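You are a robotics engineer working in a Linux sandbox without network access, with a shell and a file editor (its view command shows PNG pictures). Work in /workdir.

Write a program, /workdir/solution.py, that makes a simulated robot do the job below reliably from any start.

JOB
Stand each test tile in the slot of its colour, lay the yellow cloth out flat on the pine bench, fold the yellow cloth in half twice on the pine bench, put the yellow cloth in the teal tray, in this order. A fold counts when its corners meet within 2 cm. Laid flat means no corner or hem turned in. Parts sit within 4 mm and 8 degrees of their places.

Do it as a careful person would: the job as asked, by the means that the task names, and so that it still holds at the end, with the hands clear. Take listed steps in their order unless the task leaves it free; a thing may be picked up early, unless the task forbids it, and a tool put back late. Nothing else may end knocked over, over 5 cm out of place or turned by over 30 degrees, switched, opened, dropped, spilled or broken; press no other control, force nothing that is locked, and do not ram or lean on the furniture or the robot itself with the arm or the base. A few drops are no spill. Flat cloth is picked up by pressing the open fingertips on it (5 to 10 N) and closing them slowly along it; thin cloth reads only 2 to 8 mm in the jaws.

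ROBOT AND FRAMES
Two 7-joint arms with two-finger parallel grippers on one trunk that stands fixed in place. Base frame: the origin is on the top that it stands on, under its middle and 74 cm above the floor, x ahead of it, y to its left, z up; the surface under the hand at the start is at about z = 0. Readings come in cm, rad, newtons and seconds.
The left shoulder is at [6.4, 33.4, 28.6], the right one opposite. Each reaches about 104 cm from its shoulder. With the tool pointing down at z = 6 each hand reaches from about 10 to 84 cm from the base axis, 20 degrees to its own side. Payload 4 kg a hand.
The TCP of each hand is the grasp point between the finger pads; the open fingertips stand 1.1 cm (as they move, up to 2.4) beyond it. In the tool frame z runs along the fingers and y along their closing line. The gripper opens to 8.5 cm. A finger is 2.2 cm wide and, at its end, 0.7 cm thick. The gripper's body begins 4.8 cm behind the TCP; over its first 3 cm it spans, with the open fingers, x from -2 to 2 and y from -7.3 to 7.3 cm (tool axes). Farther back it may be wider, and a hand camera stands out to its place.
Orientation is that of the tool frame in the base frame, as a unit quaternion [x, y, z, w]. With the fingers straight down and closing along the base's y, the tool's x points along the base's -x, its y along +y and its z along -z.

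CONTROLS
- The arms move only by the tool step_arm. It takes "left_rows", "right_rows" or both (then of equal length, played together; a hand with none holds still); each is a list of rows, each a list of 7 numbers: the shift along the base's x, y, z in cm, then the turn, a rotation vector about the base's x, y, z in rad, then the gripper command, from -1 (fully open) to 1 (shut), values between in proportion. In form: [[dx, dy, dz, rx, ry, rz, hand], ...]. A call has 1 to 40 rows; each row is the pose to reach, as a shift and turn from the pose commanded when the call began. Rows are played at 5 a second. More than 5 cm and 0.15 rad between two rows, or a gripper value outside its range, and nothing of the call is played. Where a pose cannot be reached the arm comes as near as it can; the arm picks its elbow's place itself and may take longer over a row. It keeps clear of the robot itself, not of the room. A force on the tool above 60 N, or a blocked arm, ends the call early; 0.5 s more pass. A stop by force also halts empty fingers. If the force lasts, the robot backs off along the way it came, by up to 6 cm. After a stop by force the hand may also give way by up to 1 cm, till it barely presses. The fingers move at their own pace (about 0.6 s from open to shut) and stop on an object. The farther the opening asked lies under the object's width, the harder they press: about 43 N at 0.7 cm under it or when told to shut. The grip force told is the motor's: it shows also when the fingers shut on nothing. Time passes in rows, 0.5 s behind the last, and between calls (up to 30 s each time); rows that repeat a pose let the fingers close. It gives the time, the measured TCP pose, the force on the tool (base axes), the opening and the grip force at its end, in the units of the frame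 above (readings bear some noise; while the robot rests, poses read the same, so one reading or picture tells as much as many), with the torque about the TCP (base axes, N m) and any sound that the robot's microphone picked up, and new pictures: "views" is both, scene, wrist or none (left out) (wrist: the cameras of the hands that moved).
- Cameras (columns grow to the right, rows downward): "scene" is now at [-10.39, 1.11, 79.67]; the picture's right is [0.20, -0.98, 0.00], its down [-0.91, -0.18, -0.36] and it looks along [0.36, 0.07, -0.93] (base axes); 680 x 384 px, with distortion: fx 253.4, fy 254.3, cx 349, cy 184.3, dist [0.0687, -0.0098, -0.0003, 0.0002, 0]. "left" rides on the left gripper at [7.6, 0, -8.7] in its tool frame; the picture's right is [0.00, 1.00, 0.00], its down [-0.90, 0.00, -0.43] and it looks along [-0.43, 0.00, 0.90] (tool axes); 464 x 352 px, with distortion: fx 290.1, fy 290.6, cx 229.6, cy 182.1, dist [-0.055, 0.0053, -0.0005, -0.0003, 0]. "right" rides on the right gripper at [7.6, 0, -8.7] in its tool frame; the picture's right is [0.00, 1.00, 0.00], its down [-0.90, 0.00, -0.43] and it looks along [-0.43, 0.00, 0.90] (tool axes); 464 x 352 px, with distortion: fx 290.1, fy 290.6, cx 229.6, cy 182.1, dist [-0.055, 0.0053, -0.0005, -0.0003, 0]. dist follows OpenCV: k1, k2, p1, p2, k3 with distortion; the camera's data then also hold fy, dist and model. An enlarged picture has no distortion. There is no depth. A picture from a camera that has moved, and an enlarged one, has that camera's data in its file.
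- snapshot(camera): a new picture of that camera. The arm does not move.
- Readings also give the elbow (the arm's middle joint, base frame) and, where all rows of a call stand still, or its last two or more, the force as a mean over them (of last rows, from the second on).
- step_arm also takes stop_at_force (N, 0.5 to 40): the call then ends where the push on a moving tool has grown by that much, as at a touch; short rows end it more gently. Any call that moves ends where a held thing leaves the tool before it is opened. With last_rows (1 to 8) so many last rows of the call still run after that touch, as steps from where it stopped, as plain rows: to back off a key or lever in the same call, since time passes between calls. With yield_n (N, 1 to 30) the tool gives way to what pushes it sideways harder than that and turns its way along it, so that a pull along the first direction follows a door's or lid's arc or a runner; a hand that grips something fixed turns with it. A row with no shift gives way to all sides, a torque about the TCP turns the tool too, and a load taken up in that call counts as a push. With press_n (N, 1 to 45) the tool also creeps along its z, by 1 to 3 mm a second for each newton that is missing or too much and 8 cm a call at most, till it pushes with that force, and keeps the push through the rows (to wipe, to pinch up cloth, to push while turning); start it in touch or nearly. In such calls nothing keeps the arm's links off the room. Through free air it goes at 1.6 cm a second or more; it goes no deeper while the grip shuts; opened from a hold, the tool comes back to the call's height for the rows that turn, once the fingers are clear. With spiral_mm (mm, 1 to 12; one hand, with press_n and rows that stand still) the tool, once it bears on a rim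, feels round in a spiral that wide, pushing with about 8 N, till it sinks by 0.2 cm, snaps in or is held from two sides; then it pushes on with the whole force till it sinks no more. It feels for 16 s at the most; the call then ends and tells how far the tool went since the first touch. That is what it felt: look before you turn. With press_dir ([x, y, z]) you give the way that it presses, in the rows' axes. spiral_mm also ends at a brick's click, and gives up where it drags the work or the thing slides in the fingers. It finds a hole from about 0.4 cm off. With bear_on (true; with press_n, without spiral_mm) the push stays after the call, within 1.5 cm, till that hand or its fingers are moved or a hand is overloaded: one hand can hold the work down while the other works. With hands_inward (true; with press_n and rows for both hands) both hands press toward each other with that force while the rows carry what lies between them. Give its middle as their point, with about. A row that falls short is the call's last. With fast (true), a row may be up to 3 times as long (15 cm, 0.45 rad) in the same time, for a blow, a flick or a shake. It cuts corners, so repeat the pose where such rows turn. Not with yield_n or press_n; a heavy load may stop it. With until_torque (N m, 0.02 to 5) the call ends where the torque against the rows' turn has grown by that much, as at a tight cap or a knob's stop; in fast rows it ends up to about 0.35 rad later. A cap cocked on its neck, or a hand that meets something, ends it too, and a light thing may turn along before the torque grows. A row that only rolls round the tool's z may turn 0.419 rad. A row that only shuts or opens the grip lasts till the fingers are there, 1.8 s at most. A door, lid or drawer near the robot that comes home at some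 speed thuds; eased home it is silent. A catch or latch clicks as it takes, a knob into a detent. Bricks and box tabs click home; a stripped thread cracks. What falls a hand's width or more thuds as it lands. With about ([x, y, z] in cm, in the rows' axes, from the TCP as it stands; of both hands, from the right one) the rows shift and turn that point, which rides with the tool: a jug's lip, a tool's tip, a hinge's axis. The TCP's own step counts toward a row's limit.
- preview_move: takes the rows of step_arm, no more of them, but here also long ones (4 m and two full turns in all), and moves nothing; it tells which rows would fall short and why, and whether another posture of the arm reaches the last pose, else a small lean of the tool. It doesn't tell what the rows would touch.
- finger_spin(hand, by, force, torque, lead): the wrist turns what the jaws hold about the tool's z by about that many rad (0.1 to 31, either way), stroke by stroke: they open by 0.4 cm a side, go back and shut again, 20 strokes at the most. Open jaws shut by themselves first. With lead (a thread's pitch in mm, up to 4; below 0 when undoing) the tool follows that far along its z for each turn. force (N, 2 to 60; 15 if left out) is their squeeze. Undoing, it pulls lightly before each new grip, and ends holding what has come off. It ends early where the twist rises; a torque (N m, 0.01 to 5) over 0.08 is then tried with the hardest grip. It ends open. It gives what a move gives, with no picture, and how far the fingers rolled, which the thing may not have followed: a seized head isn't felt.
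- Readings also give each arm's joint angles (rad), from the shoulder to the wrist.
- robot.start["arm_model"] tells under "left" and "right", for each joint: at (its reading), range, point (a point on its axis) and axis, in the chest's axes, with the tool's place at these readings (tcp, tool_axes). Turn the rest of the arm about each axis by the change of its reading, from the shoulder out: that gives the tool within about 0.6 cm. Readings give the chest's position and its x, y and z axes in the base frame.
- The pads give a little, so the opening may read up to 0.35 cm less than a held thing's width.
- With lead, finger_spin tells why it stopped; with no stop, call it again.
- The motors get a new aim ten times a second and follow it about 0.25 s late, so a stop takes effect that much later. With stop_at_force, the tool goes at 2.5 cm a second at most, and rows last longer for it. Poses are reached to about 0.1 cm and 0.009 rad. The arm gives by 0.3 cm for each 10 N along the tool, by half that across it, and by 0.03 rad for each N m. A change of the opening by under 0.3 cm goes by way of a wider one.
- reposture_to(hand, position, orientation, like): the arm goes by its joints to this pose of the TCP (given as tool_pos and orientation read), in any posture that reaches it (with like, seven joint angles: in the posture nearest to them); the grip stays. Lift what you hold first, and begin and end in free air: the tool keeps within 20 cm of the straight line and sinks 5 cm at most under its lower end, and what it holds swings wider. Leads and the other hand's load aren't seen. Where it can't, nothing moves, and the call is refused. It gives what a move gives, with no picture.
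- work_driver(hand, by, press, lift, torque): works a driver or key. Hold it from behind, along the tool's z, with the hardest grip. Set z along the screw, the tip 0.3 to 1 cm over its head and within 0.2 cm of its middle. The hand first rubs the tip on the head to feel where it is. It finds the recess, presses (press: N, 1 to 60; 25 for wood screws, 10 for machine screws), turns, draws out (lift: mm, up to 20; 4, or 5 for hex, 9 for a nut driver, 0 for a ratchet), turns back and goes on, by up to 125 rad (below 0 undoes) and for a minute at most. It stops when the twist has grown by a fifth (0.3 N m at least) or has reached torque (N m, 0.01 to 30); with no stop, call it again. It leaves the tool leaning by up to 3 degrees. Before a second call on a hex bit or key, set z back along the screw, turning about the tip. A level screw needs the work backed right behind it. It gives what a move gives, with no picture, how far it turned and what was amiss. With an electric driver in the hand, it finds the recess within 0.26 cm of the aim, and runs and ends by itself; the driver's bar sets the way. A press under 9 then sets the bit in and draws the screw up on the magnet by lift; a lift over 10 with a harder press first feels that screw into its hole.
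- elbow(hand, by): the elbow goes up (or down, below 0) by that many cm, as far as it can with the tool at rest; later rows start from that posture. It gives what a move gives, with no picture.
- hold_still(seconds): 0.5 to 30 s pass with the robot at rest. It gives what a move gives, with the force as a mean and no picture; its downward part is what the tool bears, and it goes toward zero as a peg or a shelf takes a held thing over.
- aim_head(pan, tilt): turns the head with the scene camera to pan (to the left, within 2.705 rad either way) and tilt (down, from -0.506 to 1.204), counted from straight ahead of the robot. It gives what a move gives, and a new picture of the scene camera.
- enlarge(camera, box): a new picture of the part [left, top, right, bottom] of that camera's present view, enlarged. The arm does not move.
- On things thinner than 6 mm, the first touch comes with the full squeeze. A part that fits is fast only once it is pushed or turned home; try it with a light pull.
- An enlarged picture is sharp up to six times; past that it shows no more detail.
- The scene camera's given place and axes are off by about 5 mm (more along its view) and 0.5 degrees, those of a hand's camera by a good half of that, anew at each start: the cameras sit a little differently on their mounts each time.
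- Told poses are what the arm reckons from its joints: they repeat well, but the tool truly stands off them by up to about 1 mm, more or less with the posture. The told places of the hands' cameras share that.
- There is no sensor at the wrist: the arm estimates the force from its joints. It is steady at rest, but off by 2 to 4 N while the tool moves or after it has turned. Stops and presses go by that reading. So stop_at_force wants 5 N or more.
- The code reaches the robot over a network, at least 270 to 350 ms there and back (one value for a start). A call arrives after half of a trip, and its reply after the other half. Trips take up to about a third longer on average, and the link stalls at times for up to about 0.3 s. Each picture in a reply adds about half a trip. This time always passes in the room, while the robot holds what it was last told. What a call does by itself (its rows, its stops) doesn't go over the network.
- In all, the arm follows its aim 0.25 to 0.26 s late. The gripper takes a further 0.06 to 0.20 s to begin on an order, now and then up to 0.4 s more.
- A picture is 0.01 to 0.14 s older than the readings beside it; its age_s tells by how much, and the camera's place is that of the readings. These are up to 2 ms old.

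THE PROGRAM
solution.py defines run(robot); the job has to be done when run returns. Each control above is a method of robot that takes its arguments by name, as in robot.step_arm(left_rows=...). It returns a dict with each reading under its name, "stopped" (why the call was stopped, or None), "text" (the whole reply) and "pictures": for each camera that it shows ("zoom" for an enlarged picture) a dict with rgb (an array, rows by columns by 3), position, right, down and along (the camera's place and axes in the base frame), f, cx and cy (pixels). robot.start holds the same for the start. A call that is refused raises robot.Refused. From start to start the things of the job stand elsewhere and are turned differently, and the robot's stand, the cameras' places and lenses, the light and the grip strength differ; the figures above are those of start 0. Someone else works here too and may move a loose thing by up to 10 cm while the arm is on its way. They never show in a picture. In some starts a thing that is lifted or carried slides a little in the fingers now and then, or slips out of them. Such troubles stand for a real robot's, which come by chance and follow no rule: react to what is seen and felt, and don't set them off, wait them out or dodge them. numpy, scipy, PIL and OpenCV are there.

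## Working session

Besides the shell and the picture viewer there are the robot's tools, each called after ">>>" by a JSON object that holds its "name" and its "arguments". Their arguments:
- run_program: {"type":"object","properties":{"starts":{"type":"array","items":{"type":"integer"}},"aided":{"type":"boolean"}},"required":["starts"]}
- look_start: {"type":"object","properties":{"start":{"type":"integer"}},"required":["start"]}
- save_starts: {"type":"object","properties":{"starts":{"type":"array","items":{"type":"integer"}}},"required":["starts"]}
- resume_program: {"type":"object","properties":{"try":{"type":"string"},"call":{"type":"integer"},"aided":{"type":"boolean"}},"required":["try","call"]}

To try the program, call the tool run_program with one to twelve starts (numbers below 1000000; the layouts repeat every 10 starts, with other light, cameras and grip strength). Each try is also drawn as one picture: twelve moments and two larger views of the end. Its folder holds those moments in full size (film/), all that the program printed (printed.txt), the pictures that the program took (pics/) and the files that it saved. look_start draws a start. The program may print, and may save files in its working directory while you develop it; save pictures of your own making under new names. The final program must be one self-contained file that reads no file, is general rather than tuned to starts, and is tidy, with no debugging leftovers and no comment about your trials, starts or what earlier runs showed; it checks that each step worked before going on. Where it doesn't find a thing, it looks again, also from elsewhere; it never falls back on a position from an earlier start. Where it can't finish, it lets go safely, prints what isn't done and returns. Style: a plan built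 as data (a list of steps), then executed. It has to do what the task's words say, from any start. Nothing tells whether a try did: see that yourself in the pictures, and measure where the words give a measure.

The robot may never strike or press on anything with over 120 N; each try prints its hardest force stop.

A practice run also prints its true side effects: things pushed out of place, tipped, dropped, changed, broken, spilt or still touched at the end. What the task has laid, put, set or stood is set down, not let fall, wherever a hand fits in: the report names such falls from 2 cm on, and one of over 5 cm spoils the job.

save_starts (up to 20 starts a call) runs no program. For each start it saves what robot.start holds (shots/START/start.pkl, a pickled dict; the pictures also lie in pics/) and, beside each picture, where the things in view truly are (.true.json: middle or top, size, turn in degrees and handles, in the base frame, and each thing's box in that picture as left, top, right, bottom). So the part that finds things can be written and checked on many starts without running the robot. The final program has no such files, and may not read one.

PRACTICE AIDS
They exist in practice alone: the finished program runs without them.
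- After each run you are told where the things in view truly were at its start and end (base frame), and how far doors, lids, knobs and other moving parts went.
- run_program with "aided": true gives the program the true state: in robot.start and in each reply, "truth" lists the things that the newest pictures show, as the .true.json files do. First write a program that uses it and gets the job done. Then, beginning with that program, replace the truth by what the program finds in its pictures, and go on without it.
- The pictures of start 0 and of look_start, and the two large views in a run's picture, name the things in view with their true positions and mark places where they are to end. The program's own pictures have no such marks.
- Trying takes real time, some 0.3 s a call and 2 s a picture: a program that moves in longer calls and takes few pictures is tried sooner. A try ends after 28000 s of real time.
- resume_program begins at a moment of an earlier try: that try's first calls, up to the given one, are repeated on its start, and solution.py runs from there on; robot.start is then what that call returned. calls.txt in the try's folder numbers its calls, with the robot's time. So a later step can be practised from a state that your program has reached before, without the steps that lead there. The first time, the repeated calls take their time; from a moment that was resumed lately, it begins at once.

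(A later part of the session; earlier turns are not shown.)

```bash
cd /workdir; wc src/*; cat src/10_motion.py
```

```text
  314  1746 14055 src/10_motion.py
  165  1063  8400 src/20_vision.py
  143   977  7472 src/30_shape.py
  169  1102  9270 src/40_parts.py
  113   718  5900 src/50_job.py
  152   864  7176 src/55_tiles.py
  377  2592 19671 src/60_cloth.py
  120   945  6812 src/65_fold.py
   39   209  1620 src/70_plan.py
 1592 10216 80376 total
"""Stand the test tiles in their slots, then spread, fold and stow the yellow cloth.

Lengths are in cm and angles in rad, in the base frame. A pose is the vector
[x, y, z, yaw, lean x, lean y, opening]: the place of the shut fingertips, the turn of the hand
about the vertical (0 with its camera toward -x), the way the wrist leans from above the
fingertips, and the opening of the fingers.
"""
import itertools

import cv2
import numpy as np
from scipy.ndimage import gaussian_filter1d, map_coordinates
from scipy.optimize import least_squares
from scipy.spatial.distance import cdist
from scipy.spatial.transform import Rotation

PI = np.pi
HANDS = ('left', 'right')
OTHER = {'left': 'right', 'right': 'left'}
OUTWARD = {'left': np.array([0, 1.0]), 'right': np.array([0, -1.0])}
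SHOULDER = {'left': np.array([6.4, 33.4, 28.6]), 'right': np.array([6.4, -33.4, 28.6])}
UPPER_ARM, FOREARM, WRIST_TO_TIP, TCP_TO_TIP, OPEN = 42.1, 31.4, 33.4, 2.4, 8.5
DOWN = Rotation.from_quat([0, 1, 0, 0])
TRAVEL_Z, GIVE_PER_NEWTON = 17.0, 0.03
# Balls that fill a hand: x, y, z from the fingertips in the tool's axes, and the radius.
HAND_BALLS = np.array([[0, 0, -2, 2], [0, 5, -8, 2.5], [0, -5, -8, 2.5], [7.6, 0, -11, 3],
                       [0, 0, -12, 4], [0, 0, -19, 5], [0, 0, -26, 5.2], [0, 0, -33, 5.5]])


class Trouble(Exception):
    """A step cannot be finished."""


class Askew(Trouble):
    """The cloth has lost its shape and has to be spread again."""


# ---------------------------------------------------------------- geometry

def length(v):
    return float(np.linalg.norm(v))


def unit(v):
    return np.asarray(v, float) / (length(v) + 1e-12)


def heading(v):
    return float(np.arctan2(v[1], v[0]))


def toward(angle):
    return np.array([np.cos(angle), np.sin(angle)])


def across(v):
    return np.array([-v[1], v[0]])


def wrap(angle, period=2 * PI):
    return (angle + period / 2) % period - period / 2


def pose(xy, z, yaw=PI, lean=(0, 0), gap=0.0):
    return np.array([xy[0], xy[1], z, yaw, lean[0], lean[1], gap], float)


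def altered(p, xy=None, z=None, yaw=None, lean=None, gap=None):
    p = p.copy()
    for where, value in ((slice(0, 2), xy), (2, z), (3, yaw), (slice(4, 6), lean), (6, gap)):
        if value is not None:
            p[where] = value
    return p


def rotation(p):
    return Rotation.from_rotvec([-p[5], p[4], 0]) * Rotation.from_rotvec([0, 0, p[3]]) * DOWN


def tcp(p):
    return p[:3] - rotation(p).apply([0, 0, TCP_TO_TIP])


def tip_shortfall(gap):
    """How far open fingertips end short of shut ones."""
    return float(np.interp(gap, [0, 2, 3.5, 5, 6.5, 8.5], [0, 0, 0.1, 0.3, 0.6, 1.3]))


def easy_yaw(hand, xy):
    """The yaw at which the last joint is in the middle of its range."""
    return heading(np.asarray(xy)[:2] - SHOULDER[hand][:2]) + PI


def reach_strain(hand, p):
    """Zero where the wrist is well in reach and the elbow does not swing out behind the robot."""
    wrist = p[:3] - rotation(p).apply([0, 0, WRIST_TO_TIP]) - SHOULDER[hand]
    d = length(wrist)
    bend = np.arccos(np.clip((UPPER_ARM ** 2 + d * d - FOREARM ** 2) / (2 * UPPER_ARM * d), -1, 1))
    return max(0, 27 - d) + max(0, d - 70) + 30 * max(0, np.arcsin(wrist[2] / d) + bend - 1.8)


def strain(hand, p):
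    return reach_strain(hand, p) + 30 * max(0, abs(p[3] - easy_yaw(hand, p)) - 2.7)


def eased(hand, p, axis=None, most=0.7):
    """The pose with the least extra lean along the axis that brings it into easy reach."""
    if axis is None:
        axis = unit(p[:2] - SHOULDER[hand][:2])
    leans = sorted(np.arange(-most, most + 0.01, 0.05), key=abs)
    best = p
    for lean in leans:
        if reach_strain(hand, best) == 0:
            break
        best = min(best, altered(p, lean=p[4:6] + axis * lean), key=lambda q: reach_strain(hand, q))
    return best


def upright_posture(hand, p):
    """Rough joint angles for a pose, with the elbow above the line from shoulder to wrist."""
    wrist, mirror = p[:3] - rotation(p).apply([0, 0, WRIST_TO_TIP]) - SHOULDER[hand], -OUTWARD[hand][1]
    return [mirror * heading(wrist), 0.3, 0, 1.6, 0, 1.3, mirror * (p[3] - easy_yaw(hand, p))]


def arm_points(hand, p):
    """Points along the upper arm and forearm, with the elbow up, and along the hand."""
    shoulder, along = SHOULDER[hand], rotation(p).apply([0, 0, 1])
    wrist = p[:3] - WRIST_TO_TIP * along
    d, line = length(wrist - shoulder), unit(wrist - shoulder)
    on = np.clip((UPPER_ARM ** 2 + d * d - FOREARM ** 2) / (2 * d), 0, UPPER_ARM)
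    elbow = shoulder + on * line + np.sqrt(UPPER_ARM ** 2 - on ** 2) * unit([0, 0, 1] - line * line[2])
    return (np.vstack([np.linspace(shoulder, elbow, 10), np.linspace(elbow, wrist, 10)]),
            np.linspace(wrist, p[:3] - 10 * along, 8))


def clearance(left, right):
    """The room between the two hands."""
    balls = [p[:3] + rotation(p).apply(HAND_BALLS[:, :3]) for p in (left, right)]
    return (cdist(*balls) - HAND_BALLS[:, 3, None] - HAND_BALLS[None, :, 3]).min()


def crowding(left, right):
    """Zero where the two hands, and the arms behind them, keep well clear of each other."""
    (arm, hand), (other_arm, other_hand) = arm_points('left', left), arm_points('right', right)
    arms = min(cdist(arm, np.vstack([other_arm, other_hand])).min(), cdist(hand, other_arm).min())
    return 2 * max(0, 0.8 - clearance(left, right)) + max(0, 17.5 - arms)


def look_pose(xy, height, yaw=PI, tilt=0.3):
    """The pose whose camera, at this height, has the spot in the part clear of the fingers."""
    p = pose((0, 0), 0, yaw, toward(yaw) * tilt, OPEN)
    camera, ray = rotation(p).apply([[7.6, 0, -8.7 - TCP_TO_TIP], [-0.26, 0, 0.97]])
    p[:3] = np.array([xy[0], xy[1], 0]) + ray / ray[2] * height - camera
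    return p


# ---------------------------------------------------------------- motion

class Rig:
    """The robot, moved by poses."""

    def __init__(self, robot):
        self.robot, self.state, self.aim = robot, dict(robot.start), {}
        self.camera_error = np.zeros(6)
        for hand, sign in (('left', -1), ('right', 1)):
            yaw = easy_yaw(hand, self.state[hand + '_tool_pos'])
            yaw += sign * self.state[hand + '_joint angles'][6]
            self.aim[hand] = pose((0, 0), 0, yaw, gap=self.gap(hand) if self.gap(hand) > 1 else 0)
            self.aim[hand] = self.measured(hand)

    def gap(self, hand):
        return self.state[hand + '_finger_gap']

    def measured(self, hand):
        turn = Rotation.from_quat(self.state[hand + '_orientation'])
        up, aim = turn.apply([0, 0, -1]), self.aim[hand]
        lean = unit(up[:2]) * np.arccos(np.clip(up[2], -1, 1))
        yaw = (Rotation.from_rotvec([lean[1], -lean[0], 0]) * turn * DOWN.inv()).as_rotvec()[2]
        tip = np.array(self.state[hand + '_tool_pos']) - TCP_TO_TIP * up
        return pose(tip, tip[2], aim[3] + wrap(yaw - aim[3]), lean, aim[6])

    def call(self, control, **arguments):
        reply = getattr(self.robot, control)(**arguments)
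        self.state.update({'pictures': {}, **reply})
        return reply

    def rows(self, hand, track):
        back, origin = rotation(self.aim[hand]).inv(), tcp(self.aim[hand])
        return [np.r_[tcp(p) - origin, (rotation(p) * back).as_rotvec(),
                      np.clip(1 - 2 * p[6] / OPEN, -1, 1)].tolist() for p in track]

    def play(self, tracks, **options):
        """Play one call of poses for each hand; tell whether it ran to its end."""
        rows = {hand + '_rows': self.rows(hand, track) for hand, track in tracks.items()}
        reply = self.call('step_arm', **rows, **options)
        complete = not reply['stopped']
        for hand, track in tracks.items():
            self.aim[hand] = track[-1]
            self.aim[hand] = self.measured(hand)
            miss = self.aim[hand] - track[-1]
            if 'press_n' in options:
                self.aim[hand][2] -= GIVE_PER_NEWTON * options['press_n']
            elif length(miss[:3]) > 1 or length(miss[3:6]) > 0.1:
                complete = False
        return complete

    def press(self, tracks, force, **options):
        """Play the poses while the fingertips bear down, allowing for what the hands read in free air."""
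        idle = max(self.state[hand + '_wrist_force'][2] for hand in tracks)
        return self.play(tracks, press_n=force + float(np.clip(idle, -2, 7)), **options)

    def tracks(self, ways, step, turn=0.135):
        ways = {hand: [self.aim[hand], *np.atleast_2d(way)] for hand, way in ways.items()}
        tracks = {hand: [] for hand in ways}
        for i in range(max(map(len, ways.values())) - 1):
            legs = {hand: (way[min(i, len(way) - 1)], way[min(i + 1, len(way) - 1)])
                    for hand, way in ways.items()}
            count = int(np.ceil(max(max(length(b[:3] - a[:3]) / step, length(b[3:6] - a[3:6]) / turn, 1)
                                    for a, b in legs.values())))
            for hand, (a, b) in legs.items():
                tracks[hand] += [a + (b - a) * (j + 1) / count for j in range(count)]
        return tracks

    def move(self, ways, step=4.4, hold=0, views='none', despite_loss=False, **options):
        """Take the hands together through their poses; tell whether they arrived."""
        tracks = {hand: track + track[-1:] * hold for hand, track in self.tracks(ways, step).items()}
        count = total = len(next(iter(tracks.values())))
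        while count > 40 or any(length(p[3:6] - self.aim[hand][3:6]) > 2.9
                                for hand, track in tracks.items() for p in track[:count]):
            count -= 1
        complete = self.play({hand: track[:count] for hand, track in tracks.items()},
                             views=views if count == total else 'none', **options)
        if despite_loss and 'left the tool' in (self.state['stopped'] or ''):
            count = min(total - 1, 1 + min(range(count), key=lambda i: sum(
                length(track[i][:3] - self.aim[hand][:3]) for hand, track in tracks.items())))
        elif count == total or not complete:
            return complete
        return self.move({hand: track[count:] for hand, track in tracks.items()}, 4.5, 0, views, despite_loss, **options)

    def reaches(self, ways):
        """Whether the arms could follow these poses without falling short or meeting."""
        rows = {hand + '_rows': self.rows(hand, track[:40]) for hand, track in self.tracks(ways, 25, 0.9).items()}
        try:
            return 'short' not in self.call('preview_move', **rows)['text']
        except self.robot.Refused:
            return False

    def travel(self, goals, **options):
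        """Go up, over the things on the bench and down to the goals."""
        ways, parting = {}, 4.0 * (crowding(*(altered(self.aim[hand], z=TRAVEL_Z) for hand in HANDS)) > 0)
        for hand, goal in goals.items():
            now = self.aim[hand]
            if length(goal[:2] - now[:2]) < 4 and abs(goal[3] - now[3]) < 0.5:
                ways[hand] = [now, now, goal]
            else:
                ways[hand] = [altered(now, xy=now[:2] + parting * OUTWARD[hand], z=max(now[2], TRAVEL_Z)),
                              eased(hand, altered(goal, z=TRAVEL_Z)) if goal[2] < TRAVEL_Z else goal, goal]
        if len(ways) > 1:
            staggered = [{hand: [up, over if hand == first else up, over, goal] for hand, (up, over, goal) in ways.items()}
                         for first in HANDS]
            ways = min([ways, *staggered], key=self.closeness)
        return self.move(ways, **options)

    def closeness(self, ways):
        """How crowded the hands get on these ways."""
        tracks = self.tracks(ways, 5, 0.4)
        return round(max(map(crowding, tracks['left'], tracks['right'])), 1)

    def unwind(self, hand, p):
        """Go to a pose in free air by the joints, if the upper arm leans back or has swung aside."""
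        joints, like = self.state[hand + '_joint angles'], upright_posture(hand, p)
        if joints[1] < 0.15 or abs(joints[0] - like[0]) > 0.6:
            try:
                self.call('reposture_to', hand=hand, position=tcp(p).tolist(),
                          orientation=rotation(p).as_quat().tolist(), like=like)
            except self.robot.Refused:
                return
            self.aim[hand] = altered(p, gap=self.aim[hand][6])
            self.aim[hand] = self.measured(hand)

    def part(self):
        """Take the hands away from each other, one after the other."""
        for hand in HANDS:
            now = self.aim[hand]
            away = altered(now, xy=now[:2] + 8 * OUTWARD[hand], z=max(now[2], TRAVEL_Z - 4))
            self.move({hand: eased(hand, away)})

    def picture(self, camera):
        """The picture that came with the last call, or else a new one."""
        if camera not in (self.state.get('pictures') or {}):
            self.call('snapshot', camera=camera)
        picture = dict(self.state['pictures'][camera])
        picture['position'] = np.array(picture['position'], float)
        if camera in HANDS:
            picture['gap'] = self.gap(camera)
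        return corrected(picture, self.camera_error) if camera == 'right' else picture

    def look(self, spot, height, yaws=None, also=None):
        """A picture of the spot from the right hand, while the left hand goes to also."""
        now = self.aim['right'][3]
        views = [look_pose(spot, height, yaw, tilt) for yaw in yaws or np.arange(2, 7) * PI / 4
                 for tilt in np.arange(0.3, -0.35, -0.1)]
        view = min(views, key=lambda p: strain('right', p) + 0.3 * abs(p[3] - now)
                   - 3 * p[4:6] @ toward(p[3]))
        goals = {'right': eased('right', view)}
        if also is not None:
            goals['left'] = also
        if any(length(goal - self.aim[hand]) > 0.4 for hand, goal in goals.items()):
            if not self.travel(goals, hold=2, views='wrist'):
                self.part()
                self.travel(goals, hold=2, views='wrist')
        return self.picture('right')
```

```bash
cd /workdir; cat src/50_job.py src/60_cloth.py
```

```text
# ---------------------------------------------------------------- the bench

WORK_X, SURVEY_HEIGHT, HOVER_Z = 41.0, 54, 8.0
TRAY_HALF, TRAY_RIM_Z, LANE, FINGER_ROOM = 9.5, 2.5, 40, 4.0
THINGS = {'cloth': ('yellow', 0.2, 60), 'tray': ('teal', TRAY_RIM_Z, 120)}


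class Job:
    """The robot and what it has learnt about the bench."""

    def __init__(self, robot):
        self.rig = Rig(robot)
        scene = self.rig.picture('scene')
        self.last_seen = {thing: glimpse(scene, colour, z) for thing, (colour, z, _) in THINGS.items()}
        self.tile_hints = [spot for colour in ('red', 'green') if (spot := glimpse(scene, colour, REST_Z)) is not None]
        self.rest = self.tiles_at = self.place = self.tray_home = None
        self.leeway = 0.0  # how much the test for lying flat has been eased

    def aside(self, hand, y):
        """A pose in which the hand leaves the bench round y to the other one."""
        side = OUTWARD[hand][1]
        p = pose([WORK_X + 2, side * max(side * y + 32, 12)], 22, self.rig.aim[hand][3], gap=4)
        easy = easy_yaw(hand, p)
        return eased(hand, altered(p, yaw=np.clip(p[3], easy - 1.6, easy + 1.6)))

    def find(self, thing, yaws=None):
        """Look at a thing from above, and along the bench if it is not where it was last seen."""
        colour, z, least = THINGS[thing]
        spots = [self.last_seen[thing]] * (self.last_seen[thing] is not None)
        spots += [np.array([WORK_X - 5, y]) for y in (-25, 5, -55)]
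        for spot in spots:
            for height in (SURVEY_HEIGHT, SURVEY_HEIGHT, SURVEY_HEIGHT + 6):
                spot = np.array([np.clip(spot[0], 34, 46), spot[1]])
                picture = self.rig.look(spot, height, yaws, self.aside('left', spot[1]))
                patch = Patch(picture, colour, spot, z)
                if patch.area < least:
                    break
                spot = self.last_seen[thing] = patch.middle
                if patch.whole:
                    return patch
        raise Trouble(f'the {thing} is not to be seen')

    def hover(self, grips, patch, slack):
        """Bring the hands over their grips; tell whether the thing still lies as it was seen."""
        goals = {hand: altered(grip, z=HOVER_Z + patch.z) for hand, grip in grips.items()}
        for hand in set(HANDS) - set(grips):
            goals[hand] = self.aside(hand, grips[OTHER[hand]][1])
        self.rig.unwind('right', eased('right', altered(goals['right'], z=TRAVEL_Z + 5)))
        return (self.rig.travel(goals, hold=1, views='wrist')
                and all(patch.unmoved(self.rig.picture(hand), slack) for hand in grips))

    def hindrance(self, p):
        """Zero where a low hand keeps off the things to the left of the free lane and off the tray's rim."""
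        if self.place is None:
            return 0.0
        balls, radii = p[:3] + rotation(p).apply(HAND_BALLS[:, :3]), HAND_BALLS[:, 3]
        overhang = (balls[:, 1] + radii - self.place[1] - LANE / 2)[balls[:, 2] - radii < 12].max(initial=0)
        fingers = p[:2] + np.outer([1, -1], across(toward(p[3])) * (p[6] / 2 + 0.5))
        off_rim = np.abs(np.abs(fingers - self.last_seen['tray']).max(1) - TRAY_HALF).min()
        return 0.3 * overhang + 15 * max(0, 2.2 - off_rim) * (p[2] < TRAY_RIM_Z)

    def let_go(self, hands, gap=4.0):
        aims = {hand: altered(self.rig.aim[hand], gap=max(gap, self.rig.aim[hand][6])) for hand in hands}
        self.rig.move({hand: [p, p, p, altered(p, z=max(p[2], HOVER_Z + 2))] for hand, p in aims.items()},
                      despite_loss=True)


def slide_tray(job, tray, goal):
    """Take the tray by its rim and slide it until its middle is at the goal."""
    rig = job.rig
    for side in (1, 1, -1, -1):
        middle, axis, _ = tray.rectangle()
        if length(goal - middle) < 1:
            return
        grip = pose(middle + side * across(axis) * (TRAY_HALF - 0.2), 1.0, heading(axis) + PI, gap=3.4)
        if job.hover({'right': grip}, tray, 2.0) and rig.move({'right': grip}, step=2.5):
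            rig.move({'right': altered(grip, gap=0)}, hold=2)
            if rig.gap('right') > 0.1:
                end = pose(goal + [0, side * (TRAY_HALF - 0.2)], grip[2])
                arrived = rig.move({'right': end}, step=2.2)
                job.last_seen['tray'] = goal + rig.aim['right'][:2] - end[:2]
                if arrived and rig.gap('right') > 0.1:
                    return job.let_go(['right'], 2.5)
        job.let_go(['right'], 2.5)
        tray = job.find('tray')
    raise Trouble('the tray does not slide')


def make_room(job):
    """Slide the tray to the right until the cloth has room beside it."""
    tray = job.find('tray', [PI])
    home = tray.rectangle()[0]
    others = Patch(tray.picture, 'blue', tray.origin + tray.HALF, 1.0)
    taken = cv2.morphologyEx(np.uint8(others.raw & others.seen), cv2.MORPH_OPEN, disc(4))
    taken[cv2.dilate(tray.mask, disc(12)) > 0] = 0
    taken = others.origin + np.argwhere(taken)[:, ::-1] * others.CELL
    taken = taken[np.abs(taken[:, 0] - WORK_X) < SIDE / 2]
    if job.rest is not None:
        taken = np.vstack([taken, job.rest.footprint(2.5)])
    high = taken[taken[:, 1] > home[1], 1].min(initial=home[1] + LANE - TRAY_HALF)
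    low = taken[taken[:, 1] < home[1], 1].max(initial=-np.inf)
    parked = min(home[1], max(high - LANE - TRAY_HALF, low + TRAY_HALF + 1.5))
    job.place, job.tray_home = np.array([WORK_X, (high + parked + TRAY_HALF) / 2]), home
    slide_tray(job, tray, np.array([home[0], parked]))


def return_tray(job):
    """Slide the tray back to its place, in line with the folded cloth and a finger's room beyond it."""
    packet = job.find('cloth')
    goal = np.array([packet.outline[:, 0].max() + FINGER_ROOM + 1 + TRAY_HALF, packet.middle[1]])
    slide_tray(job, job.find('tray'), np.clip(goal, job.tray_home - [1, 2.5], job.tray_home + [3.3, 2.5]))


# ---------------------------------------------------------------- spreading the cloth

PINCH_GAP, RELEASE_Z, HEAP_X, MOST_LAYS = 4.0, 2.5, 25.0, 30
BOTH_LAYERS = (0.255, 0.75)
LAY_X = {1: (18.0, 50.5), -1: (55.0, 23.0)}


def holds(rig, hands):
    return all(rig.gap(hand) > 0.1 for hand in hands)


def gather(rig, grips, force, steps, until=0.0, shifts=None, **options):
    """Press the open fingertips on the cloth and close them along it, so that a ridge stands up between them."""
    shifts = shifts or {hand: np.zeros(2) for hand in grips}
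    low = {hand: altered(p, z=p[2] + 0.6 - tip_shortfall(p[6]) + length(p[4:6])) for hand, p in grips.items()}
    if not rig.move(low, step=2.5):
        return False
    shares = np.r_[np.zeros(5), np.linspace(0, 1, steps + 1)]
    rig.press({hand: [altered(p, xy=p[:2] + shifts[hand] * share, gap=p[6] + (until - p[6]) * share) for share in shares]
               for hand, p in low.items()}, force, **options)
    return True


def raise_ridge(rig, hands):
    """Lift the shut fingers a little; tell whether they hold cloth."""
    rig.move({hand: [altered(rig.aim[hand], z=rig.aim[hand][2] + rise, gap=0) for rise in (0.05, 0.1, 0.15, 0.8, 2.2)]
              for hand in hands}, despite_loss=True)
    return holds(rig, hands)


def pinch(rig, grips, force=9, steps=10, shifts=None):
    return gather(rig, grips, force, steps, shifts=shifts) and raise_ridge(rig, grips)


def pinch_layers(rig, grips):
    """Pinch two layers: gather them half way, then shut without bearing down, so that their ridges nest.

    The right hand is at the open side; its opening tells whether it holds both ridges, unpleated."""
    if not gather(rig, grips, 8, 7, until=2.5, press_dir=[0, 0, -1]):
        return False
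    for gaps in ((2.5, 2.5), (1.9, 1.3, 0.7, 0)):
        rig.move({hand: [altered(rig.aim[hand], z=0.55 + length(p[4:6]), gap=gap) for gap in gaps]
                  for hand, p in grips.items()}, despite_loss=True)
    return raise_ridge(rig, grips) and BOTH_LAYERS[0] < rig.gap('right') < BOTH_LAYERS[1]


def unpinch(job, grips):
    """Undo a pinch: press the fingertips on the cloth again and open them along it."""
    rig = job.rig
    if rig.move({hand: altered(rig.aim[hand], z=0.6 + length(rig.aim[hand][4:6])) for hand in grips}, step=1.5, despite_loss=True):
        rig.press({hand: [altered(rig.aim[hand], gap=(p[6] + 1) * share) for share in np.r_[np.zeros(4), np.linspace(0, 1, 8)]]
                   for hand, p in grips.items()}, 8)
    job.let_go(grips)


def scoop(rig, grips, outward):
    """Close the outer fingers on a folded edge and rise with it, so that it stands up in the jaws."""
    def stage(p, closed, rise):
        return altered(p, xy=p[:2] - outward * p[6] * closed / 2, z=p[2] + rise, gap=p[6] * (1 - closed))

    if not rig.move(grips, step=2.5):
        return False
    path = ((0.11, 0), (0.22, 0), (0.33, 0.05), (0.44, 0.25), (0.55, 0.6), (0.66, 0.9), (0.77, 0.9), (0.77, 0.9),
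            (0.77, 0.5), (0.77, 0.2), (0.88, 0.2), (1, 0.2), (1, 0.2))
    rig.move({hand: [stage(p, *step) for step in path] for hand, p in grips.items()}, despite_loss=True)
    return holds(rig, grips)


def take(job, patch, grips, slack, grasp=pinch, **options):
    """Hover over the grips and, if the cloth still lies there, pinch it; tell whether the hands hold it."""
    if not job.hover(grips, patch, slack):
        return False
    if grasp(job.rig, grips, **options):
        return True
    unpinch(job, grips)
    return False


def ways_through(stations):
    return {hand: [eased(hand, station[hand]) for station in stations] for hand in stations[0]}


def carry(rig, stations, step=4.0, **options):
    """Move the holding hands through stations, each a pose for every one of them."""
    return rig.move(ways_through(stations), step=step, despite_loss=True, **options)


def swing(start, end, heights):
    """Stations that turn and shift a pair of hands together from start to end."""
    (a, b), (c, d) = ([poses[hand][:2] for hand in HANDS] for poses in (start, end))
    stations = []
    for share, z in zip(np.linspace(0, 1, len(heights)), heights):
        half = toward(heading(a - b) + share * wrap(heading(c - d) - heading(a - b))) / 2
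        half *= length(a - b) + share * (length(c - d) - length(a - b))
        middle = (a + b + share * (c + d - a - b)) / 2
        stations.append({hand: altered(start[hand] + share * (end[hand] - start[hand]), middle + side * half, z)
                         for side, hand in zip((1, -1), HANDS)})
    return stations


def set_down(rig, hands, way, outward):
    """Lower the held ridges to the bench and open the fingers outward, so that no corner turns under."""
    rig.move({hand: altered(rig.aim[hand], xy=rig.aim[hand][:2] + way, z=0.4 + length(rig.aim[hand][4:6]))
              for hand in hands}, step=1.0, despite_loss=True)
    ways = {}
    for hand in hands:
        now, closing = rig.aim[hand], across(toward(rig.aim[hand][3]))
        shift = 2.7 * closing * np.sign(closing @ outward[hand])
        ways[hand] = [altered(now, xy=now[:2] + shift * share, z=now[2] + up, gap=5.5 * share)
                      for share, up in ((0.25, 0), (0.5, 0), (0.75, 0), (1, 0), (1, 0), (1, 0), (1, 4))]
    rig.move(ways)


def grip_options(hand, xy, closing, gap, lean=(0, 0)):
    """Poses that close along a direction, as (cost, pose); they lean across that direction only."""
    options, side = [], across(closing)
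    for half_turns in range(-3, 4):
        p = pose(xy, 0, heading(side) + half_turns * PI, side * (side @ lean), gap)
        if abs(p[3] - easy_yaw(hand, xy)) < PI:
            p = eased(hand, p, side, 0.4)
            options.append((strain(hand, p) + 2 * length(p[4:6]), p))
    return options


def footing(cloth, spot, closing):
    """The place nearest to the spot at which both fingertips stand on the cloth, or None."""
    places = spot + np.mgrid[-6:6:0.2, -6:6:0.2].reshape(2, -1).T
    tips = [closing * side * PINCH_GAP / 2 + across(closing) * end * 0.8 for side in (1, -1) for end in (1, -1)]
    places = places[np.all([cloth.depth(places + tip) > 0.85 for tip in tips], 0)]
    return places[np.linalg.norm(places - spot, axis=1).argmin()] if len(places) else None


def grips_near(job, cloth, hand, spot, closings, lean=(0, 0)):
    """Grips of a hand near a spot of the cloth, as (cost, pose)."""
    return [(cost + 0.5 * length(place - spot) + job.hindrance(p) + 0.15 * abs(p[3] - job.rig.aim[hand][3]), p)
            for closing in closings if (place := footing(cloth, spot, closing)) is not None
            for cost, p in grip_options(hand, place, closing, PINCH_GAP, lean)]


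def splay(span):
    """How far two hands lean apart to hold this near together."""
    return np.interp(span, [9, 14], [0.22, 0])


class Hold:
    """A grip of both hands on the cloth, and the way along x in which they lay it out."""

    def __init__(self, job, cloth, grips, taut):
        left, right = (grips[hand][:2] for hand in HANDS)
        self.grips, self.taut, self.line, self.span = grips, taut, unit(left - right), length(left - right)
        self.turn, self.y = wrap(PI / 2 - heading(self.line)), job.place[1]
        self.way = 1 if (cloth.middle - right) @ across(self.line) > -1.5 else -1
        self.hang = SIDE if taut else SIDE + 4.5

    def shifts(self):
        """How the hands move while they close, so that they do not pull against each other."""
        return {hand: -side * self.line * abs(across(toward(self.grips[hand][3])) @ self.line) * PINCH_GAP / 2
                for side, hand in zip((1, -1), HANDS)}

    def laying(self, span):
        """The stations from the cloth hanging to its lying on the bench."""
        return [{hand: pose([np.interp(share, [0, 1], LAY_X[self.way]), self.y] + OUTWARD[hand] * min(span, widest) / 2,
                            z, grip[3] + self.turn, [self.way * lean, 0] + OUTWARD[hand] * splay(span))
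                 for hand, grip in self.grips.items()}
                for share, z, lean, widest in ((0, self.hang, 0.45, LANE), (0.45, self.hang / 2 + 1, 0.35, LANE),
                                               (0.9, RELEASE_Z + 0.5, 0.05, LANE - 12), (1, RELEASE_Z, 0, LANE - 14))]

    def lifting(self, held, span):
        return swing(held, self.laying(span)[0], (9, 18, self.hang - 4, self.hang))

    def feasible(self, rig):
        held = {hand: altered(self.grips[hand], xy=self.grips[hand][:2] + shift) for hand, shift in self.shifts().items()}
        span = length(held['left'][:2] - held['right'][:2])
        ways = ways_through([held, *self.lifting(held, span), *self.laying(span)[1:]])
        if min(map(clearance, ways['left'], ways['right'])) < 0.6:
            return False
        return rig.reaches({hand: [altered(rig.aim[hand], z=max(rig.aim[hand][2], TRAVEL_Z)), altered(way[0], z=TRAVEL_Z),
                                   altered(way[0], z=1), *way[1:]] for hand, way in ways.items()})


def holds_at(job, cloth, marks, straight):
    """The holds at two landmarks that suit the arms, easiest first."""
    found = []
    for left, right in (marks, marks[::-1]):
        line, span = unit(left.at - right.at), length(left.at - right.at) - 4
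        turn, taut = wrap(PI / 2 - heading(line)), straight and span > 21
        if abs(turn) > 2:
            continue
        choices = []
        for side, hand, mark in zip((1, -1), HANDS, (left, right)):
            closings = [mark.forward, mark.backward] + ([line, across(line)] if mark.trueness < 0.6 else [])
            choices.append([])
            for cost, p in grips_near(job, cloth, hand, mark.at, closings, side * line * splay(span)):
                end = pose(job.place + OUTWARD[hand] * (SIDE - 4 if straight else SIDE + 2) / 2, RELEASE_Z, p[3] + turn)
                cost += strain(hand, eased(hand, end)) + job.hindrance(end) + 3 * abs(toward(p[3]) @ line) * mark.trueness
                choices[-1].append((cost, p))
        for (left_cost, left_grip), (right_cost, right_grip) in itertools.product(*choices):
            hold = Hold(job, cloth, {'left': left_grip, 'right': right_grip}, taut)
            cost = left_cost + right_cost + 0.5 * abs(turn)
            if cost < 14:
                found.append((cost + crowding(left_grip, right_grip) + crowding(*hold.laying(hold.span)[-1].values()), hold))
    return [hold for cost, hold in sorted(found, key=lambda hold: hold[0]) if cost < 14]


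def plan_hold(job, cloth, doubtful):
    """The most promising hold that the arms can reach, or None."""
    for merit, straight, *marks in pairs_of(cloth, doubtful)[:8]:
        for hold in holds_at(job, cloth, marks, straight > 0.6)[:2] if merit > 0.8 else []:
            if hold.feasible(job.rig):
                return hold
    return None


def lay_by_hold(rig, hold):
    """Lift the cloth, draw it taut between the hands and lay it down by dragging it along x."""
    held = {hand: rig.aim[hand] for hand in HANDS}
    span = length(held['left'][:2] - held['right'][:2])
    if carry(rig, hold.lifting(held, span)) and not hold.taut and holds(rig, HANDS):
        span = max(span, SIDE + 5)
        if not carry(rig, hold.laying(span)[:1], step=0.3, stop_at_force=6):
            span = abs(rig.aim['left'][1] - rig.aim['right'][1]) - 0.8
    carry(rig, hold.laying(span), step=2.6)
    way = np.array([hold.way, 0])
    set_down(rig, HANDS, way, {hand: way + OUTWARD[hand] for hand in HANDS})


def plan_point(job, cloth, spot, closings):
    """The easiest grip of the right hand near a spot, or else in the middle of the cloth."""
    options = (grips_near(job, cloth, 'right', spot, closings)
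               or grips_near(job, cloth, 'right', cloth.deepest(), [toward(angle) for angle in np.arange(4) * PI / 4]))
    if not options:
        raise Trouble('there is no place on the cloth for the fingertips')
    return {'right': min(options, key=lambda option: option[0] + 0.5 * abs(option[1][3] - PI))[1]}


def lay_by_point(job, y):
    """Let the cloth hang from the right hand and drag it out along y, so that a corner trails."""
    rig, held = job.rig, job.rig.aim['right']
    stations = [{'right': pose((HEAP_X, y + on), z, held[3], (0.4 * lean, -lean))}
                for on, z, lean in ((10, 32, 0.3), (23, 38, 0.45), (3, 19, 0.3), (-13, RELEASE_Z + 0.5, 0), (-16, RELEASE_Z, 0))]
    rig.move({'left': job.aside('left', y + 15)})
    carry(rig, [{'right': altered(held, z=18)}] + stations[:2])
    carry(rig, stations[2:], step=2.8)
    set_down(rig, ['right'], OUTWARD['right'], OUTWARD)
    job.last_seen['cloth'] = np.array([HEAP_X, y])


def clear_tray(job):
    """Where the cloth reaches to the tray, lift that part over the rim and lay the cloth aside."""
    for _ in range(5):
        cloth = job.find('cloth')
        tray = Patch(cloth.picture, 'teal', cloth.middle, TRAY_RIM_Z / 2)
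        if tray.area < 30 or (apart := cdist(cloth.outline, tray.outline).min(1)).min() > 2:
            return
        tip = cloth.outline[apart.argmin()]
        away = unit(cloth.middle - tip)
        grips = plan_point(job, cloth, tip + 4.2 * away, [across(away)])
        if take(job, cloth, grips, 2.0, steps=7):
            carry(job.rig, [{'right': altered(grips['right'], xy=tip + away * on, z=z, gap=0)}
                            for on, z in ((2, 3.5), (-1, 6), (-1.5, 12), (4, 14))], step=1.8)
            lay_by_point(job, cloth.middle[1] + 2)
    raise Trouble('the cloth does not come clear of the tray')


def tug(job, cloth, way):
    """Press on the two corners that face this way along x and draw the cloth smooth by them."""
    rig, (middle, axis, sizes) = job.rig, cloth.rectangle()
    inner = cloth.origin + np.argwhere(cloth.depths > 1.25)[:, ::-1] * cloth.CELL
    spots = {hand: inner[(inner @ (way * axis + side * across(axis))).argmax()] for side, hand in zip((1, -1), HANDS)}
    reach = np.clip(way * (WORK_X - 3 - middle[0]) + 3, 3, 8)
    front = middle + way * axis * (sizes[0] / 2 - 1.5 + reach)
    front[1] += np.clip(job.place[1] - front[1], -0.4 * reach, 0.4 * reach)
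    line = across(toward(heading(axis) - np.clip(heading(axis), -0.02 * reach, 0.02 * reach)))
    tips, ends = {}, {}
    for side, hand in zip((1, -1), HANDS):
        end = front + side * line * (SIDE / 2 - 0.8)
        end[1] = np.clip(end[1], job.place[1] - LANE / 2 + 3, job.place[1] + LANE / 2 - 3)
        tips[hand] = eased(hand, pose(spots[hand], 0, PI))
        ends[hand] = eased(hand, altered(tips[hand], xy=end))
    if job.hover(tips, cloth, 1.0) and rig.move({hand: altered(p, z=0.6 + length(p[4:6])) for hand, p in tips.items()}, step=2.5):
        shares = np.r_[np.zeros(5), np.linspace(0, 1, int(reach / 0.7) + 3), 1]
        rig.press({hand: [altered(p + share * (ends[hand] - p), z=rig.aim[hand][2]) for share in shares]
                   for hand, p in tips.items()}, 7, press_dir=[0, 0, -1])
    rig.move({hand: altered(rig.aim[hand], z=HOVER_Z) for hand in HANDS})


def grip_across(job, cloth, spot, outward, gap):
    """The hand that best closes across an edge of the cloth at a spot, and its pose."""
    return min(((cost + strain(hand, altered(p, lean=p[4:6] - 0.6 * outward)) + job.hindrance(p)
                 - 0.1 * (spot - cloth.middle) @ OUTWARD[hand], hand, p)
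                for hand in HANDS for cost, p in grip_options(hand, spot, outward, gap)), key=lambda option: option[0])[1:]


def opening(start, outward, width, tilt):
    """Poses in which the inner fingertip stays and the outer one, lifted by the tilt, moves outward."""
    return [altered(start, start[:2] + outward * gap / 2, start[2] - tip_shortfall(gap), gap=gap,
                    lean=start[4:6] - outward * tilt / (gap + 2)) for gap in np.r_[np.zeros(4), np.linspace(0, width, 9), width]]


def stroke(job, cloth, edge, outward, depth):
    """Pin the cloth with one fingertip and glide out over it with the other, to open a flap that lies on top."""
    inside = min(depth + 2.6, 5.5)
    hand, grip = grip_across(job, cloth, edge - inside * outward, outward, 0)
    path = opening(altered(grip, z=length(grip[4:6]) + 0.5), outward, min(inside + depth, 8), 0.35)
    if job.hover({hand: grip}, cloth, 1.0) and job.rig.move({hand: path[0]}, step=2.5):
        job.rig.press({hand: path}, 7, press_dir=[0, 0, -1])
    job.let_go([hand])


def untuck(job, cloth, edge, outward, depth):
    """Stand up an edge that is turned under, swing its flap out and draw it flat."""
    rig, (hand, grip) = job.rig, grip_across(job, cloth, edge - 0.8 * outward, outward, 3.0)
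    floor = length(grip[4:6])

    def station(out, z, lean=0.0):
        return altered(grip, edge + out * outward, floor + z, lean=grip[4:6] + lean * outward, gap=0)

    if job.hover({hand: grip}, cloth, 1.0) and scoop(rig, {hand: altered(grip, z=floor + 0.1)}, outward):
        swinging = [station(-2.3, 2.2), station(-2.3, 2.2, -0.6), station(-3, 1, -0.6), station(-4, 0.6, -0.6), station(-4.3, 0.4)]
        if any(rig.move({hand: way}, step=0.9, despite_loss=True) for way in (swinging, swinging[-1])):
            rig.press({hand: opening(swinging[-1], outward, min(depth + 2.8, 5.5), 0.05)}, 8)
    job.let_go([hand])


# The touches that follow a lay, each with the share of the cloth that has to lie open for it.
TOUCHES = ((tug, 0.74), (tug, 0.76), (stroke, 0.83), (tug, 0.84), (untuck, 0.84), (tug, 0.84), (stroke, 0.86), (untuck, 0.88),
           (tug, 0.86), (stroke, 0.9), (tug, 0.9), (untuck, 0.92), (tug, 0.9), (tug, 0.94))


def smooth(job, cloth, way):
    """Touch up a cloth that lies nearly open; give it as it then lies."""
    tried = []
    for touch, least in TOUCHES:
        if lies_flat(cloth, job.leeway) or cloth.area < least * SIDE ** 2:
            break
        tuck = tuck_of(cloth, tried) if touch is not tug else None
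        if tuck and tuck[0][0] < BENCH_EDGE_X - 2.5:
            touch(job, cloth, *tuck)
            tried, way = tried + [tuck[0]] * (touch is untuck), 1 if tuck[0][0] > cloth.middle[0] else -1
        else:
            way = -way if (way * (cloth.outline[:, 0] - WORK_X + 5)).max() > 19 else way
            tug(job, cloth, way)
            way = -way
        job.leeway = min(job.leeway + 0.02, 0.3)
        cloth = job.find('cloth')
    return cloth


def spread_cloth(job):
    """Lay the cloth out by the best hold that shows and smooth it, until it lies flat."""
    doubtful, areas, way, job.leeway = [], [], 1, 0.0
    for _ in range(MOST_LAYS):
        cloth = job.find('cloth')
        if way:
            cloth, way = smooth(job, cloth, way), 0
        if lies_flat(cloth, job.leeway):
            return
        areas.append(cloth.area / SIDE ** 2)
        stuck = len(areas) > 4 and max(areas[-4:]) < min(0.6, areas[-5] + 0.03)
        hold = None if stuck else plan_hold(job, cloth, doubtful)
        slack = 1.5 if areas[-1] > 0.6 else 3.0
        if hold:
            grips = hold.grips
        else:
            corner = max(corners_of(cloth), key=lambda mark: mark.trueness - sum(length(mark.at - spot) < 6 for spot in doubtful))
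            grips, areas = plan_point(job, cloth, corner.at, [corner.forward, corner.backward]), []
        if not take(job, cloth, grips, slack, force=8, steps=6, shifts=hold and hold.shifts()):
            doubtful += [grip[:2] for grip in grips.values()]
            continue
        if hold:
            lay_by_hold(job.rig, hold)
            job.last_seen['cloth'], way = job.place + [4 * hold.way - 3, 0], hold.way
        else:
            lay_by_point(job, job.place[1])
        doubtful = [job.rig.aim[hand][:2] for hand in grips]
    raise Trouble('the cloth does not come to lie flat')
```

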